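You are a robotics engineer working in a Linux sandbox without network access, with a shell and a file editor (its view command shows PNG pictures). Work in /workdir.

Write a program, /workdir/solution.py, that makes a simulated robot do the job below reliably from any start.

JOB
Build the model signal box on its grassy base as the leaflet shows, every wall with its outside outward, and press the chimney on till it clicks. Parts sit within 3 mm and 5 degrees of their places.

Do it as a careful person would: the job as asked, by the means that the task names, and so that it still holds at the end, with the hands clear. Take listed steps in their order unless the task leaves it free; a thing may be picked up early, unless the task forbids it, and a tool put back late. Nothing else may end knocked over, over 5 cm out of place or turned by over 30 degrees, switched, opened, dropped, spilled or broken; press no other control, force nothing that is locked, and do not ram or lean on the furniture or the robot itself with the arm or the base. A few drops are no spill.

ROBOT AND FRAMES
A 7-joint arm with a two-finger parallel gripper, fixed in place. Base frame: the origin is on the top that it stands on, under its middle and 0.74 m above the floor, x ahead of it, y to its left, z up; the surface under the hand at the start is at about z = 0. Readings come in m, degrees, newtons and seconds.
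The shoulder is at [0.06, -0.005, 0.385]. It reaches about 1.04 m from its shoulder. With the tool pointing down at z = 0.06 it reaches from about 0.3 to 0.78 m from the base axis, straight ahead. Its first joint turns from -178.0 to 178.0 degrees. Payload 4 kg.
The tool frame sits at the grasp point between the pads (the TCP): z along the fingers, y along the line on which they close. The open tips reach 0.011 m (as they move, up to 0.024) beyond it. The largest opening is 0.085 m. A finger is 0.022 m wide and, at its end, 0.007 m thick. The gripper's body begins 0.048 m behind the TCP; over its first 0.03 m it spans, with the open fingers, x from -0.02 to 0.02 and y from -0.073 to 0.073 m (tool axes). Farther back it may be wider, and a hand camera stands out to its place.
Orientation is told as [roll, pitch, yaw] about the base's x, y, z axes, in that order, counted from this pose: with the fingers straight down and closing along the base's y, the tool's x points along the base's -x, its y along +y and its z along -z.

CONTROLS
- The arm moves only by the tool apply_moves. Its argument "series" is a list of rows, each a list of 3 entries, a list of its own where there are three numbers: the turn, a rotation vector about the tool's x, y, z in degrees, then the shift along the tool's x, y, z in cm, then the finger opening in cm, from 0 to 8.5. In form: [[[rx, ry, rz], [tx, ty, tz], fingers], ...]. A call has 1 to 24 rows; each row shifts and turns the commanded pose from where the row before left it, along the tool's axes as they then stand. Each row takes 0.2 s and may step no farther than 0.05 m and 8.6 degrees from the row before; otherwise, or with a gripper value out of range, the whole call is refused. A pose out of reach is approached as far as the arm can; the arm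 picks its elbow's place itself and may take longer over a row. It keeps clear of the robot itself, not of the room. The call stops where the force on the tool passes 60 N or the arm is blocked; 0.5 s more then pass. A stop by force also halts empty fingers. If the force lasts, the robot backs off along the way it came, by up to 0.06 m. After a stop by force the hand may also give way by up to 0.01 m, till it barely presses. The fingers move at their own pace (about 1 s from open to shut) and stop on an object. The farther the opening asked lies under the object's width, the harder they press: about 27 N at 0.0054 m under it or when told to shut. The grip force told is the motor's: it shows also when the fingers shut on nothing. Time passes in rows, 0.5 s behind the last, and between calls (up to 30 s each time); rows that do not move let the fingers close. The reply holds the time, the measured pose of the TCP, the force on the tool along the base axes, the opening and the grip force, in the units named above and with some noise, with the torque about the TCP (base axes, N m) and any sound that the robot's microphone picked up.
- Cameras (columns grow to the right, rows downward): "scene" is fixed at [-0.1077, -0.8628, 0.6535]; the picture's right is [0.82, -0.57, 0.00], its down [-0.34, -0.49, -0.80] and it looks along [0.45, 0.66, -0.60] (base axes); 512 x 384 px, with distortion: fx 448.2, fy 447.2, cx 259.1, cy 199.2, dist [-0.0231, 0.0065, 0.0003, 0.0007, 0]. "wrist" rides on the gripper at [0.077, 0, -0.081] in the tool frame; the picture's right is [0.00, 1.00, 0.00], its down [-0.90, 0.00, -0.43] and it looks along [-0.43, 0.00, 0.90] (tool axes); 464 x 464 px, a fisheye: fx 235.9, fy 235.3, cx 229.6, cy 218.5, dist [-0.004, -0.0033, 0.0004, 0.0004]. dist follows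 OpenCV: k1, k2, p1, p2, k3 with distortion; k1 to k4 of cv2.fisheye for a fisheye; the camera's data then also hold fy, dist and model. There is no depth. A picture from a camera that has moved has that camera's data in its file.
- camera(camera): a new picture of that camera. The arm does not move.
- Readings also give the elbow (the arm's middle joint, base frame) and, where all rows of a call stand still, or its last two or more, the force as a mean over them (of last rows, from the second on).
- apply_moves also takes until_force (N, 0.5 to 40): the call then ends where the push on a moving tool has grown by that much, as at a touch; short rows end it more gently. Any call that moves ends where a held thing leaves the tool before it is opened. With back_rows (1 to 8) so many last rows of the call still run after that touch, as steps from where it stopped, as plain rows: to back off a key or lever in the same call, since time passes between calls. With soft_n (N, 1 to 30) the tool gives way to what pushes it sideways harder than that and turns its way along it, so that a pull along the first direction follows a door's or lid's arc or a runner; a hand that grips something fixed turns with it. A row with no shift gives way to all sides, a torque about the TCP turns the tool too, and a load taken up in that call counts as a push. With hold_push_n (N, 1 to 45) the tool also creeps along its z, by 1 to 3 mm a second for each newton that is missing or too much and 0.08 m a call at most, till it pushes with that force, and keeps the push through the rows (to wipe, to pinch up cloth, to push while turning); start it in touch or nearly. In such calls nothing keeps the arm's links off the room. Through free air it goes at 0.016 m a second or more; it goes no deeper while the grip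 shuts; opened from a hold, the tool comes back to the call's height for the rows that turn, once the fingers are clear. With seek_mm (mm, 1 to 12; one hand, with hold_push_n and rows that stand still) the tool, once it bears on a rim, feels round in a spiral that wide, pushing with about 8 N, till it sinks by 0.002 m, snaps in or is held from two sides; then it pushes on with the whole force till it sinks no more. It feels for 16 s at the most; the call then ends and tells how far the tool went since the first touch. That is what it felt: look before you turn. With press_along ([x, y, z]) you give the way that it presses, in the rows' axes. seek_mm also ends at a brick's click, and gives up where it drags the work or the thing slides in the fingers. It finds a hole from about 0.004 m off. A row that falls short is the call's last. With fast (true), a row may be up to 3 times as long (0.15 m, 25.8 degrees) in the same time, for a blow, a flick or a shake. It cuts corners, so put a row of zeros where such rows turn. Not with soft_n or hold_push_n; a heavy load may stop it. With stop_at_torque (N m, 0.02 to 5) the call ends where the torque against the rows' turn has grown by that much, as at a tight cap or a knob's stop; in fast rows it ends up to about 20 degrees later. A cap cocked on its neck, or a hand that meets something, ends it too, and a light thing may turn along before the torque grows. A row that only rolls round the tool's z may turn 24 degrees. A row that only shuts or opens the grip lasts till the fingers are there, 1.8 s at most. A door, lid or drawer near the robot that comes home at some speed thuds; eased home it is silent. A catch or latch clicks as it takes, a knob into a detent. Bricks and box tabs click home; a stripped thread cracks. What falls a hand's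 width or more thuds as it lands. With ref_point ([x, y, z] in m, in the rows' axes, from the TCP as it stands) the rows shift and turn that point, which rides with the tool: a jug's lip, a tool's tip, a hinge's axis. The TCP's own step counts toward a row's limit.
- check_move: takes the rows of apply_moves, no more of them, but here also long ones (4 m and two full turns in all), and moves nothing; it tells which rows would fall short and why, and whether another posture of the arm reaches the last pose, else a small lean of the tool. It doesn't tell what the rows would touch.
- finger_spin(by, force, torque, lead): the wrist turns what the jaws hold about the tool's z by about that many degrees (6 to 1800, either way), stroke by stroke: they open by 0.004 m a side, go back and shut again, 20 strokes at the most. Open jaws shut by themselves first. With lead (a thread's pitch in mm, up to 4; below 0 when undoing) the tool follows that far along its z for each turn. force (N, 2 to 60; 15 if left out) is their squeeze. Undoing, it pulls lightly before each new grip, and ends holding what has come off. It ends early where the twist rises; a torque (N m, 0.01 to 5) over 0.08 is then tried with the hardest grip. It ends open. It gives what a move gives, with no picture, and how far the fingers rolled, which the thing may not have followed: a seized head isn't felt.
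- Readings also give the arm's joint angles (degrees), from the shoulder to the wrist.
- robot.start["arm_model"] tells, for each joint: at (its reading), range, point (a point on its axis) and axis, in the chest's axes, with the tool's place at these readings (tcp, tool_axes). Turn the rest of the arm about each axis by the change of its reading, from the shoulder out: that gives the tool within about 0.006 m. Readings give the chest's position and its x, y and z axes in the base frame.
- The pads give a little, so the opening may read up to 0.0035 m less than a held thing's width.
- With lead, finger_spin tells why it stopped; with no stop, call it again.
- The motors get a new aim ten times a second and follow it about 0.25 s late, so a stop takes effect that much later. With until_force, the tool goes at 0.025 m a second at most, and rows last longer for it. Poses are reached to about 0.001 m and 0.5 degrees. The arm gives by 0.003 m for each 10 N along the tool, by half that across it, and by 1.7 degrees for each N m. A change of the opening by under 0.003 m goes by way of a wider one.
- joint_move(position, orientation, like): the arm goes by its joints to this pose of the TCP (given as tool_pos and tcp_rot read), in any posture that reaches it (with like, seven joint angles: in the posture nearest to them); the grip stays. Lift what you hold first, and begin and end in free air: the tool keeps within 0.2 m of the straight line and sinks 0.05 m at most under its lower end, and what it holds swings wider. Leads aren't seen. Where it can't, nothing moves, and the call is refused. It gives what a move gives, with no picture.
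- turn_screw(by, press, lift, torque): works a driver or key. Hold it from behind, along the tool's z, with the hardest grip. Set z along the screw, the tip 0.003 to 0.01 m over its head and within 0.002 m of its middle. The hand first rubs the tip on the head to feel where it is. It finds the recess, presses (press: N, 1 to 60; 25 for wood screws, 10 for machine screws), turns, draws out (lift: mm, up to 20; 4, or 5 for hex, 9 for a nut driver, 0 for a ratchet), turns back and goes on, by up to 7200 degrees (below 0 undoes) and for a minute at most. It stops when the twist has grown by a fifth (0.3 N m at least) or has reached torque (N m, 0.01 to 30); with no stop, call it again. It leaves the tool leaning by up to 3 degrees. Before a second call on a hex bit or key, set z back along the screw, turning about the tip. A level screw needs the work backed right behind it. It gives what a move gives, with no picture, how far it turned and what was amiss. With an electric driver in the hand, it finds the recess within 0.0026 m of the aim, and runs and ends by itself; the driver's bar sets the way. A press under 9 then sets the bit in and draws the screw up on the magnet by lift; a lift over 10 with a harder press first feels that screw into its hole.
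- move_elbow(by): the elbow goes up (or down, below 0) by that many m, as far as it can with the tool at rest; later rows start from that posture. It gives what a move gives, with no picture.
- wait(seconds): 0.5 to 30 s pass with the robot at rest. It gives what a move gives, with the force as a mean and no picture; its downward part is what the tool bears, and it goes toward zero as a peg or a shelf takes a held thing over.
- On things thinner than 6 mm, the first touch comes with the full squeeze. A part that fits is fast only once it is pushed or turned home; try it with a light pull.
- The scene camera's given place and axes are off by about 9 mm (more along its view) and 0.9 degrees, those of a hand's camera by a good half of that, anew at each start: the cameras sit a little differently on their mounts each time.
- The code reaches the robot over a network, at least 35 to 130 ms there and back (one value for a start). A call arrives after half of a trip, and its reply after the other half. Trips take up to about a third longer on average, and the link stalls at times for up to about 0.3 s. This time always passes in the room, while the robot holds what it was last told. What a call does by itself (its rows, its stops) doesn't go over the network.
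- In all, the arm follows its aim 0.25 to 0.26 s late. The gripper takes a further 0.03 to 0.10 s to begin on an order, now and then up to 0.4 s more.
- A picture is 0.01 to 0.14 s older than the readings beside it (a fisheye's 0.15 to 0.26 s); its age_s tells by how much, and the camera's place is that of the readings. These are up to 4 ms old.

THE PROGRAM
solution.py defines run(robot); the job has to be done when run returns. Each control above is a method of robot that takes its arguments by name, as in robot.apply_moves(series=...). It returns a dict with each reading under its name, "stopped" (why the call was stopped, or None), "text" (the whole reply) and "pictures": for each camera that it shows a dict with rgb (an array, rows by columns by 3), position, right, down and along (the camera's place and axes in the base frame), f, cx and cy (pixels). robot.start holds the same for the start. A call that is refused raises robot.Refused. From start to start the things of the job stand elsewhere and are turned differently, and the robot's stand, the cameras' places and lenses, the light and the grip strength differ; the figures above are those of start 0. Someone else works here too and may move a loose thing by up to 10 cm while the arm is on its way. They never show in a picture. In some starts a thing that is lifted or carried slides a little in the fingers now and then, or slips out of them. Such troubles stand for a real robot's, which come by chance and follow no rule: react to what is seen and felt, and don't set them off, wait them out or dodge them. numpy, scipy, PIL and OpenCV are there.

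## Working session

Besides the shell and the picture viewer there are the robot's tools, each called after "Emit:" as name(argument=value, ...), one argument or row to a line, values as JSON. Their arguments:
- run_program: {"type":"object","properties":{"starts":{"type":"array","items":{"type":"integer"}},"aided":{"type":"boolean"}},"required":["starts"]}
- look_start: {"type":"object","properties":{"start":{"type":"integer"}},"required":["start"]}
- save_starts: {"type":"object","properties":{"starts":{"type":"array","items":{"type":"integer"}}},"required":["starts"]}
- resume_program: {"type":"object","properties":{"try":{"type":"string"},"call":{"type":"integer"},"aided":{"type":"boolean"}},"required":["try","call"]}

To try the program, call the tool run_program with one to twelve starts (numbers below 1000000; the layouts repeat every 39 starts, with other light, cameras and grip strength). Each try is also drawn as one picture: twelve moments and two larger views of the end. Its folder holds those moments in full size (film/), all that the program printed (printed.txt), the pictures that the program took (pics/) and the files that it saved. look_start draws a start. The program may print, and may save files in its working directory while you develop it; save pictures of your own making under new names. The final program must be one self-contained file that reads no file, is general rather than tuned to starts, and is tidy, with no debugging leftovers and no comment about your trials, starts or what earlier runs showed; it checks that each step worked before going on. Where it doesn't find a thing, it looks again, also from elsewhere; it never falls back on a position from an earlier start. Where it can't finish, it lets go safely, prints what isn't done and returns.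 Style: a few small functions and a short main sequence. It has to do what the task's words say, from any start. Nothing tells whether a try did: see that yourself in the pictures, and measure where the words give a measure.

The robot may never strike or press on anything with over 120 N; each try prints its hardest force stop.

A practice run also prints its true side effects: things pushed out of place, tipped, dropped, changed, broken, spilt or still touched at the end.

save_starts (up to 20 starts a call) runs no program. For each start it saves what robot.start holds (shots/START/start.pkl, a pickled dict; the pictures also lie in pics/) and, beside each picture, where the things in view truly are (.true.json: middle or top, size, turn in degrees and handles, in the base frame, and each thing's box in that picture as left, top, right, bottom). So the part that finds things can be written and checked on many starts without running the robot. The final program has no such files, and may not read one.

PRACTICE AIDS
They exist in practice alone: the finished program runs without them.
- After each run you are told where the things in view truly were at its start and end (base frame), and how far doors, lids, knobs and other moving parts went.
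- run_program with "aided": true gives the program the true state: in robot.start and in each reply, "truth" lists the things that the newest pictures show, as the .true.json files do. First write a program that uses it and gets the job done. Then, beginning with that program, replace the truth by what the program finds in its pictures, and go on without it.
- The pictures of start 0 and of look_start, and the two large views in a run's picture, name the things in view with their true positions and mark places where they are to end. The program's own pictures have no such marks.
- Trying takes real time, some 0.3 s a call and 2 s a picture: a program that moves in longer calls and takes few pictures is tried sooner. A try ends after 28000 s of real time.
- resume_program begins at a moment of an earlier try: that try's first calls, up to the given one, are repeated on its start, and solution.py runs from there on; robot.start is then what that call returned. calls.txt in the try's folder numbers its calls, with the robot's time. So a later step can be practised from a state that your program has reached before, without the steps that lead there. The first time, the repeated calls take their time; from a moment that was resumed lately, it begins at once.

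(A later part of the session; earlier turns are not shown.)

```bash
cd /workdir && sed -n '94,99p' runs/015_start3/replies.txt | cut -c1-520; sed -n '87,91p;126,130p' runs/015_start5/replies.txt | cut -c1-520
```

```text
94 apply_moves {'series': (4, [-0.0, 0.31, -40.0], 0.0)} -> time: 221.1 | tool_pos: [0.3096, 0.2394, 0.0992] | tcp_rot: [0.2, 0.0, -90.4] | ft_force: [0.1, 0.9, -0.3] | torque: [-0.04, 0.04, -0.01] | gripper_width: 0.0048 | gripper_force: 27.4 |     
95 apply_moves {'series': (24, [162.83, 22.18, -264.31], 0.0)} -> time: 226.9 | tool_pos: [0.4879, 0.2901, 0.3314] | tcp_rot: [17.7, -10.5, 129.4] | ft_force: [0.7, -1.0, -0.8] | torque: [0.0, 0.02, 0.03] | gripper_width: 0.0048 | gripper_force: 27.7 |     
96 apply_moves {'series': (6, [26.31, -33.86, -20.51], 0.0)} -> time: 228.6 | tool_pos: [0.5277, 0.2876, 0.3358] | tcp_rot: [24.5, -1.5, 103.7] | ft_force: [3.7, 1.5, -2.0] | torque: [-0.13, 0.34, 0.0] | gripper_width: 0.0048 | gripper_force: 27.4 |    the forearm leant on something, up to 56 N |   hardest press of base, trunk or arm so far: 45 N | stops so far: 1 | stopped in row 5: the arm was blocked (forearm on something outside); the commanded pose is now the measured one
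97 apply_moves {'series': (13, [-166.39, 375.75, 115.52], 8.5)} -> time: 229.7 | tool_pos: [0.5248, 0.2867, 0.3372] | tcp_rot: [25.1, -1.4, 103.7] | ft_force: [-0.2, -0.1, 0.3] | torque: [-0.01, 0.03, 0.0] | gripper_width: 0.0599 | gripper_force: 0.0 |   out of reach, approached as far as the arm can: row 1 (row 1: joint 6 at its end (1 is at the shoulder); short by 0.008 m and 1.0 degrees) |  the forearm leant on something, up to 68 N |   heard: thud | hardest press of base, trunk or arm so far: 67 N | stops so fa
98 apply_moves {'series': (11, [-115.48, 277.16, 67.75], 8.5)} -> time: 231.6 | tool_pos: [0.51, 0.287, 0.3395] | tcp_rot: [25.5, -1.5, 103.7] | ft_force: [0.6, 0.3, -1.1] | torque: [0.01, -0.06, -0.02] | gripper_width: 0.0852 | gripper_force: 0.0 |   out of reach, approached as far as the arm can: row 1 (row 1: joint 6 at its end (1 is at the shoulder); short by 0.014 m and 0.0 degrees) |  the forearm leant on something, up to 48 N |   hardest press of base, trunk or arm so far: 67 N | stops so far: 3 | stopped in
99 apply_moves {'series': (11, [157.57, 141.53, 300.66], 8.5)} -> time: 235.0 | tool_pos: [0.2751, 0.1339, 0.092] | tcp_rot: [0.0, 0.1, 60.0] | ft_force: [-0.3, -0.1, 0.8] | mean force: [-0.18, -0.21, -0.29] | torque: [-0.03, -0.03, 0.01] | gripper_width: 0.0852 | gripper_force: 0.0 |      hardest press of base, trunk or arm so far: 67 N | stops so far: 3
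87 apply_moves {'series': (1, [0.0, 0.0, 0.0], 0.0)} -> time: 186.9 | tool_pos: [0.3622, 0.0999, 0.0584] | tcp_rot: [-0.4, 0.1, 89.6] | ft_force: [-0.5, 0.1, 0.4] | mean force: [-0.25, -0.05, -0.02] | torque: [0.03, -0.02, -0.01] | gripper_width: 0.0049 | gripper_force: 39.1 |     
88 apply_moves {'series': (5, [0.0, -0.4, -40.0], 0.0)} -> time: 188.6 | tool_pos: [0.3626, 0.0997, 0.0994] | tcp_rot: [-0.5, 0.1, 89.7] | ft_force: [0.9, -0.3, -0.3] | torque: [0.02, 0.04, 0.01] | gripper_width: 0.0049 | gripper_force: 38.7 |     
89 apply_moves {'series': (21, [-429.52, -132.84, -282.19], 0.0)} -> time: 193.6 | tool_pos: [0.1768, 0.4462, 0.31] | tcp_rot: [24.2, 1.4, 176.9] | ft_force: [-0.1, 0.4, -0.5] | torque: [-0.09, -0.06, 0.01] | gripper_width: 0.0049 | gripper_force: 39.2 |    the wrist leant on something, up to 71 N |   stops so far: 1 | stopped in row 20: the arm was blocked (hand on something outside); the commanded pose is now the measured one
90 apply_moves {'series': (10, [155.79, 98.98, 249.28], 8.5)} -> time: 196.2 | tool_pos: [0.2872, 0.2555, 0.0963] | tcp_rot: [0.4, 0.1, 140.2] | ft_force: [-0.3, 0.7, 0.7] | mean force: [-0.04, 0.15, -0.78] | torque: [0.02, -0.02, -0.01] | gripper_width: 0.0852 | gripper_force: 0.2 |    the wrist leant on something, up to 12 N |   heard: thud | stops so far: 1
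91 camera {'camera': 'wrist'} -> taken
126 apply_moves {'series': (4, [-16.13, 0.54, -36.6], 0.0)} -> time: 286.9 | tool_pos: [0.2072, 0.1045, 0.0907] | tcp_rot: [0.6, -23.9, -90.4] | ft_force: [0.3, 0.2, -0.6] | torque: [-0.04, 0.01, 0.01] | gripper_width: 0.0051 | gripper_force: 39.2 |      stops so far: 1
127 apply_moves {'series': (24, [129.6, 550.62, 112.4], 0.0)} -> time: 292.7 | tool_pos: [0.4473, -0.4025, 0.2031] | tcp_rot: [-11.4, 26.1, 99.2] | ft_force: [-0.5, 0.4, -0.2] | torque: [0.02, 0.03, -0.01] | gripper_width: 0.0051 | gripper_force: 39.0 |      stops so far: 1
128 apply_moves {'series': (14, [370.88, 170.26, -43.87], 0.0)} -> time: 296.1 | tool_pos: [0.096, -0.605, 0.2094] | tcp_rot: [-27.4, -21.4, 10.7] | ft_force: [-0.7, -0.5, 0.3] | mean force: [-0.21, -0.09, 0.2] | torque: [0.02, -0.01, 0.04] | gripper_width: 0.0 | gripper_force: 33.7 |      heard: thud | stops so far: 1
129 apply_moves {'series': (24, [-975.27, 56.38, -58.59], 8.5)} -> time: 302.0 | tool_pos: [0.3851, 0.127, 0.2345] | tcp_rot: [0.0, 6.2, 131.6] | ft_force: [0.4, -0.1, -0.9] | torque: [-0.01, -0.02, -0.04] | gripper_width: 0.0848 | gripper_force: 0.0 |      stops so far: 1
130 apply_moves {'series': (7, [-196.61, -0.77, -16.83], 8.5)} -> time: 304.0 | tool_pos: [0.226, 0.2473, 0.2359] | tcp_rot: [0.2, -0.1, 160.2] | ft_force: [0.8, -0.7, -0.2] | mean force: [-0.67, 0.42, -0.03] | torque: [0.0, 0.0, 0.0] | gripper_width: 0.0848 | gripper_force: 0.1 |      stops so far: 1
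```

View /workdir/pics/a.png

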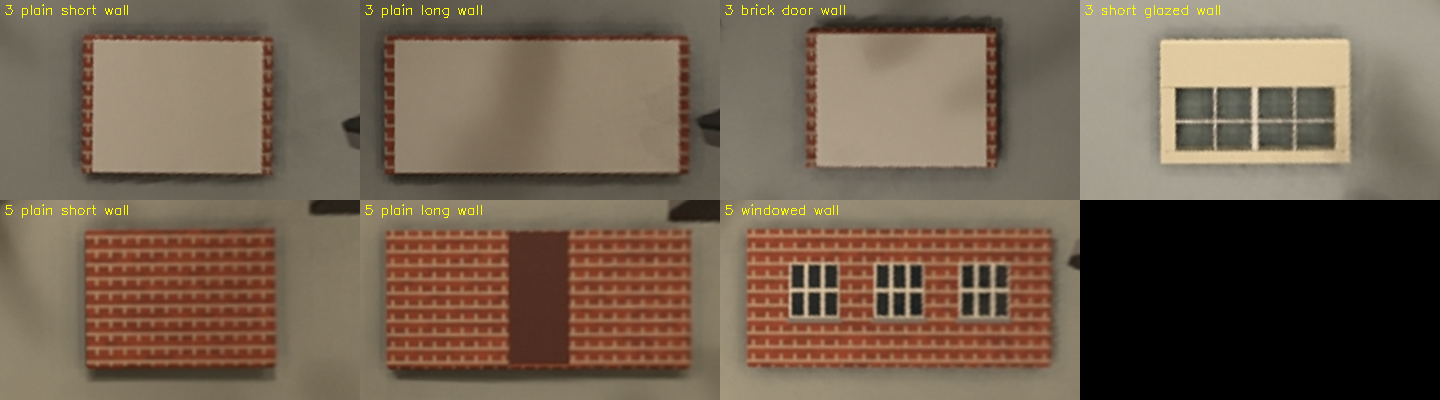

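```bash
cd /workdir && ls && wc -l src/*.py && cat build.sh
```

```text
_all.py
arm.py
ba.py
base.py
build.sh
cal0.pkl
coldata.pkl
colfit.py
colours.py
colplot.py
dev1.py
dev2.py
dev3.py
dev_common.py
dev_drop.py
dims.py
ed.py
held.py
lay.py
lib.py
mont.py
mounts8.pkl
o1
o2
ortho.py
pics
runs
shots
slides.py
solution.py
src
src_old4
start0
t.py
t2.py
test_close.py
test_find.py
test_plan.py
tex.py
worlds8.pkl
  131 src/10_geom.py
  120 src/20_models.py
   56 src/30_view.py
  120 src/32_colour.py
   70 src/35_edges.py
  122 src/37_find.py
  156 src/50_arm.py
  154 src/60_plan.py
  338 src/70_work.py
 1267 total
#!/bin/bash
# build.sh [dev files]: solution.py from src/
cd /workdir; cat src/*.py "$@" > solution.py; python -m pyflakes solution.py 2>/dev/null; python -c "compile(open('solution.py').read(),'s','exec')"
```

```bash
cd /workdir && cat src/00*.py src/10_geom.py src/20_models.py
```

```text
import collections
import functools
import itertools

import cv2
import numpy as np
from numpy.linalg import inv, norm
from scipy.optimize import linprog
from scipy.spatial.transform import Rotation


# ---------------------------------------------------------------- poses and solids

def pose(at=(0, 0, 0), **turns):
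    """A 4x4 pose at a place, turned about its own axes in the order given."""
    T = np.eye(4)
    T[:3, 3] = at
    for axis, angle in turns.items():
        T[:3, :3] = T[:3, :3] @ cv2.Rodrigues(np.radians(angle) * np.eye(3)['xyz'.index(axis)])[0]
    return T


def twist(v):
    """Poses from rows of (shift, rotation vector in degrees)."""
    v = np.asarray(v, float)
    T = np.zeros(v.shape[:-1] + (4, 4))
    T[..., :3, :3] = Rotation.from_rotvec(v[..., 3:], degrees=True).as_matrix()
    T[..., :3, 3] = v[..., :3]
    T[..., 3, 3] = 1
    return T


def untwist(T):
    return np.append(T[:3, 3], Rotation.from_matrix(T[:3, :3]).as_rotvec(degrees=True))


def apart(A, B):
    """Distance and angle between two poses."""
    v = untwist(inv(A) @ B)
    return norm(v[:3]), norm(v[3:])


def moved(T, points):
    return points @ np.swapaxes(T[..., :3, :3], -1, -2) + T[..., None, :3, 3]


def unit(v):
    return v / (norm(v, axis=-1, keepdims=True) + 1e-12)


def box(size, z, colour, at=(0, 0), top=None):
    """A solid is two rings of corners and a colour."""
    signs = np.array([(-.5, -.5), (.5, -.5), (.5, .5), (-.5, .5)])
    return [np.c_[signs * s + at, np.full(4, h)] for s, h in zip((size, top or size), z)] + [colour]


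def drum(width, z, colour, at=(0, 0), sides=16):
    a = np.arange(sides) * 2 * np.pi / sides
    return [np.c_[np.c_[np.cos(a), np.sin(a)] * width / 2 + at, np.full(sides, h)] for h in z] + [colour]


def slab(outline, x, colour):
    """An outline in y and z, drawn out along x."""
    return [np.c_[np.full(len(outline), v), outline] for v in x] + [colour]


class Shape:
    """A union of convex solids, with points along its edges and over its faces."""

    def __init__(self, solids, step=3.0):
        planes, self.first, colours, edges, skin = [], [], [], [], []
        for low, high, colour in solids:
            n, k = len(low), len(planes)
            faces = [np.array([low[i], low[(i + 1) % n], high[(i + 1) % n], high[i]]) for i in range(n)] + [low, high]
            for corners in faces:
                middle = corners.mean(0)
                areas = np.cross(corners - middle, np.roll(corners, -1, 0) - middle) / 2
                normal = unit(areas.sum(0))
                normal *= np.sign(normal @ (middle - np.r_[low, high].mean(0)))
                skin += [(p, len(planes), a) for p, a in spread(corners, norm(areas, axis=1), step)]
                planes.append(np.r_[normal, -normal @ middle])
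            for i in range(n):
                j = (i + 1) % n
                for a, b, f, g in ((low[i], low[j], i, n), (high[i], high[j], i, n + 1), (low[j], high[j], i, j)):
                    count = max(1, round(norm(b - a) / min(step, 2.5)))
                    edges += [(a + (b - a) * (t + .5) / count, unit(b - a), k + f, k + g) for t in range(count)]
            self.first.append(k)
            colours += [COLOUR_NAMES.index(colour)] * len(faces)
        self.planes, self.colours = np.array(planes), np.array(colours)
        self.owner = np.searchsorted(self.first, np.arange(len(planes)), 'right') - 1
        self.corners = np.vstack([ring for solid in solids for ring in solid[:2]])
        self.bounds = np.array(list(itertools.product(*zip(self.corners.min(0), self.corners.max(0)))))
        self.middle = self.bounds.mean(0)
        self.radius = norm(self.corners - self.middle, axis=1).max()
        edges = [np.array(column) for column in zip(*edges)]
        self.edges = [column[self.distance(edges[0]) > -0.05] for column in edges]
        points, face, area = (np.array(column) for column in zip(*skin))
        outer = self.distance(points + 0.05 * self.planes[face, :3]) > 0
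        self.points, self.face, self.area = points[outer], face[outer], area[outer]

    def centre(self):
        """The centre of mass."""
        cells = np.array(list(itertools.product((np.arange(25) + .5) / 25, repeat=3)))
        points = self.bounds[0] + cells * np.ptp(self.bounds, axis=0)
        return points[self.distance(points) < 0].mean(0)

    def distance(self, points):
        """Distance of points from the surface, at least; negative inside."""
        height = points @ self.planes[:, :3].T + self.planes[:, 3]
        return np.maximum.reduceat(height, self.first, axis=1).min(1)

    def cast(self, eye, rays):
        """For each ray the distance to the first face that it meets (or infinity) and that face."""
        slope = (rays @ self.planes[:, :3].T + 1e-9).astype(np.float32)
        t = -(self.planes[:, :3] @ eye + self.planes[:, 3]).astype(np.float32) / slope
        front = np.where(slope < 0, t, -np.inf)
        enter = np.maximum.reduceat(front, self.first, axis=1)
        leave = np.minimum.reduceat(np.where(slope > 0, t, np.inf), self.first, axis=1)
        depth = np.where((enter < leave) & (enter > 0), enter, np.inf)
        return depth.min(1), np.where(self.owner == depth.argmin(1)[:, None], front, -np.inf).argmax(1)


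def spread(corners, areas, step):
    """Evenly spread points on a convex face, each with the area that it stands for."""
    middle = corners.mean(0)
    for a, b, area in zip(corners, np.roll(corners, -1, 0), areas):
        count = int(np.ceil(area / step ** 2))
        for i in range(count):
            out, along = np.sqrt((i + .5) / count), (.5 + i * .618034) % 1
            yield middle + out * (a + along * (b - a) - middle), area / count


# ---------------------------------------------------------------- the kit and the robot

# A tone is (brightness, red - green, blue - green), in logs and against the table top. Each colour has its mean tone,
# the way in which that changes with the light, and its further spread in brightness and in hue.
COLOURS = {
    'table': (.05, 0, 0, .16, 0, .01, .10, .012),
    'board': (0, .13, -.19, .22, -.01, .03, .12, .022),
    'rail': (-.6, .26, -.36, .43, -.03, .08, .15, .025),
    'grass': (-.59, -.16, -.55, .2, 0, .03, .15, .035),
    'stone': (-.16, .03, .025, .2, -.01, .01, .12, .015),
    'plaster': (-.18, .12, -.12, .2, -.02, .02, .12, .022),
    'brick': (-.92, .56, -.26, .25, -.11, .06, .28, .06),
    'wood': (-.55, .31, -.34, .23, -.04, .10, .18, .025),
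    'green': (-1.15, -.27, -.37, .26, -.04, .04, .2, .07),
    'desk': (-1.4, .37, -.33, .36, -.07, .10, .22, .035),
    'black': (-1.3, .06, -.05, .28, -.02, .05, .16, .025),
    'blue': (-.92, -.03, .17, .28, -.03, .06, .18, .03),
    'steel': (-.36, .02, .05, .25, -.03, .06, .2, .025),
    'slate': (-.63, 0, .06, .18, 0, .01, .12, .016),
    'cream': (-.25, .11, -.20, .12, -.03, .06, .24, .025),
    'pot': (-.65, .45, -.3, .16, -.13, .12, .26, .03),
    'red': (-.8, .5, -.08, .3, -.23, .04, .26, .06),
    'yellow': (-.6, .17, -.5, .13, -.05, .20, .3, .03),
    'paper': (.16, .05, -.03, .24, 0, .02, .12, .02),
    'hand': (-1.23, .06, -.06, .48, -.01, .03, .15, .04),
}
COLOUR_NAMES = list(COLOURS)
BLACK, PAPER, HAND = map(COLOUR_NAMES.index, ('black', 'paper', 'hand'))


def posts(z, colour):
    """The four slotted corner posts of a storey."""
    pieces = [((10.3, 10.3), (66.85, 43.85)), ((3.7, 3.8), (59.85, 47.1)),
              ((3.8, 3.7), (70.1, 36.85)), ((3.8, 3.8), (59.9, 36.9))]
    return [box(size, z, colour, np.multiply(at, corner)) for size, at in pieces for corner in CORNERS]


def rim(size, z, colour, at):
    (x, y), (length, width) = at, size
    return ([box((length + 4, 2), z, colour, (x, y + s * (width + 2) / 2)) for s in (-1, 1)]
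            + [box((2, width), z, colour, (x + s * (length + 2) / 2, y)) for s in (-1, 1)])


def steps():
    ends = [-35 + 5.83 * i for i in range(10)] + [35]
    return [box((b - a, 22), z, colour, ((a + b) / 2, 0)) for i, (a, b) in enumerate(zip(ends, ends[1:]), 1)
            for z, colour in (((0, 6.2 * i - .8), 'brick'), ((6.2 * i - .8, 6.2 * i), 'stone'))]


def wall(long, brick):
    """A wall whose outside faces -y."""
    length = 122 if long else 76
    if not brick:
        return [box((length, 5), (0, 50), 'cream')]
    return [box((length, 4.8), (0, 55.8), 'brick', (0, -.1)), box((length, .2), (0, 55.8), 'plaster', (0, 2.4)),
            box((length, 5), (55.8, 56), 'plaster')]


CORNERS = list(itertools.product((-1, 1), repeat=2))
RACK_SLOTS = {'plain short wall': (68, 26), 'plain long wall': (-68, 78), 'brick door wall': (68, 78),
              'windowed wall': (-68, 26), 'boarded door wall': (68, -78), 'long boarded wall': (-68, -26),
              'short glazed wall': (68, -26), 'long glazed wall': (-68, -78)}
RACK = [box((270, 210), (0, 6), 'board', (-12, 0))] + [box((98 if x < 0 else 60, 3), (6, 15), 'rail', (x, y + s * 4.7))
                                                       for x, y in RACK_SLOTS.values() for s in (-1, 1)]
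SHAPES = {name: Shape(wall(x < 0, y > 0)) for name, (x, y) in RACK_SLOTS.items()}
SHAPES.update({
    'base': Shape([box((259, 149), (0, 17.8), 'grass', (-35.7, 0)), box((154, 108), (17.8, 18), 'stone'),
                   box((23.8, 68.5), (17.8, 18), 'plaster', (-150.9, -38.8)), *posts((18, 74), 'brick'),
                   *rim((71.6, 19.6), (18, 20.5), 'stone', (0, 0)), *rim((71.6, 23.6), (18, 20.5), 'plaster', (-113, 11.2)),
                   *[drum(4, (74, 78.5), 'stone', (67 * a, 44 * b), 6) for a, b in CORNERS]], 5),
    'floor': Shape([box((146, 100), (0, 6), 'wood'), box((36, 14), (6, 27), 'desk', (-6, 13)),
                    box((16, 9), (27, 27.3), 'paper', (-6, 13)), *posts((6, 56), 'green'),
                    *rim((61.6, 15.6), (6, 8.5), 'black', (-8, -20)), drum(4, (6, 11), 'black', (38, 18), 6)], 4),
    'roof': Shape([box((146, 100), (0, 8.8), 'slate'), box((162, 116), (8.8, 9), 'slate'),
                   box((162, 116), (9, 30), 'slate', top=(56, 12)), box((40, 13.5), (27, 47), 'cream'),
                   box((41.8, 14.5), (47, 48), 'stone'), box((16, 16), (12, 25), 'stone', (42, 32)),
                   drum(5, (25, 31), 'stone', (42, 32), 6)], 4),
    'staircase': Shape(steps()),
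    'locking frame': Shape([box((70, 17.8), (0, 26), 'blue')]
                           + [box((2, 18.2), (2, 26.2), 'steel', (10.8 * (i - 2.5), 0)) for i in range(6)], 2.5),
    'lever frame': Shape([box((60, 13.8), (0, 14.2), 'black')]
                         + [drum(2.6, (14.2, 27), colour, (10 * (i - 2.5), 0), 6)
                            for i, colour in enumerate('red red black blue black yellow'.split())], 2),
    'stove': Shape([drum(14.8, (0, 22), 'black'), drum(16, (22, 24), 'black'), drum(3.7, (24, 36), 'black', sides=8)], 2),
    'chimney': Shape([box((14, 14), (0, 26), 'brick'), box((16, 16), (26, 28), 'stone'), drum(7, (28, 35), 'pot')], 2),
    'rack': Shape(RACK, 8),
    'full rack': Shape(RACK + [(low + (x, y, 6), high + (x, y, 6), colour) for x, y in RACK_SLOTS.values()
                               for low, high, colour in wall(x < 0, y > 0)], 8),
    'board': Shape([box((260, 310), (0, 6), 'board'), *[box((8, 90), (6, 13), 'rail', (x, -48)) for x in (-90, 0)]], 10),
    'leaflet': Shape([slab([(-96, 0), (96, 0), (96, 3), (-94, 3)], (-210, 210), 'paper'),
                      slab([(-96, 0), (-90, 0), (48, 262), (42, 265)], (-210, 210), 'paper')], 15),
    'room': Shape([box((40, 1600), (0, 400), 'paper', (20, -760)), box((1600, 40), (0, 400), 'paper', (-800, 20))], 60),
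    'stand': Shape([box((226, 370), (70, 100), 'hand', (10, 33)), drum(240, (0, 70), 'hand'),
                    drum(110, (100, 450), 'hand', (60, 0))], 40),
})
SHOULDER = np.array([60., 0, 385])
WRIST = 309.5
HAND_BODY = Shape([drum(90, (-WRIST - 45, -80), 'hand', sides=10), box((42, 96), (-165, -135), 'hand', (60, 0)),
                   box((48, 44), (-130, -80), 'hand', (88, 0))], 10)


def tip(opening):
    """How far the fingertips reach beyond the tool point."""
    return np.sqrt(57.5 ** 2 - (opening / 2 - 5.5) ** 2) - 33


@functools.cache
def hand(opening):
    """The fingers and the palm, in the tool frame."""
    y, z = opening / 2, tip(opening)
    swing = np.arcsin(37 / 57.5) - np.arcsin((y - 5.5) / 57.5) - .12
    knee = np.array([30.6 + 31.7 * np.cos(swing), -83.5 + 31.7 * np.sin(swing)])
    links = [([(y, z), (y + 7, z), (y + 8, z - 37), (y, z - 37)], 11),
             ([(y + 4, z - 30), (y + 13, z - 27), (y + 32, z - 48), (y + 26, z - 58), (y + 2, z - 47)], 14),
             ([(y + 2, z - 41), (y + 13, z - 42), (20, -82), (7, -75)], 19.5),
             ([(y + 19, z - 47), (y + 32, z - 48), knee + (8, -5), (30, -90)], 14)]
    fingers = [slab(np.multiply(outline, (side, 1)), (-x, x), 'hand') for outline, x in links for side in (-1, 1)]
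    return Shape(fingers + [box((62, 84), (-80, -49), 'hand', top=(40, 56))], 4)cat: 'src/00*.py': No such file or directory
```

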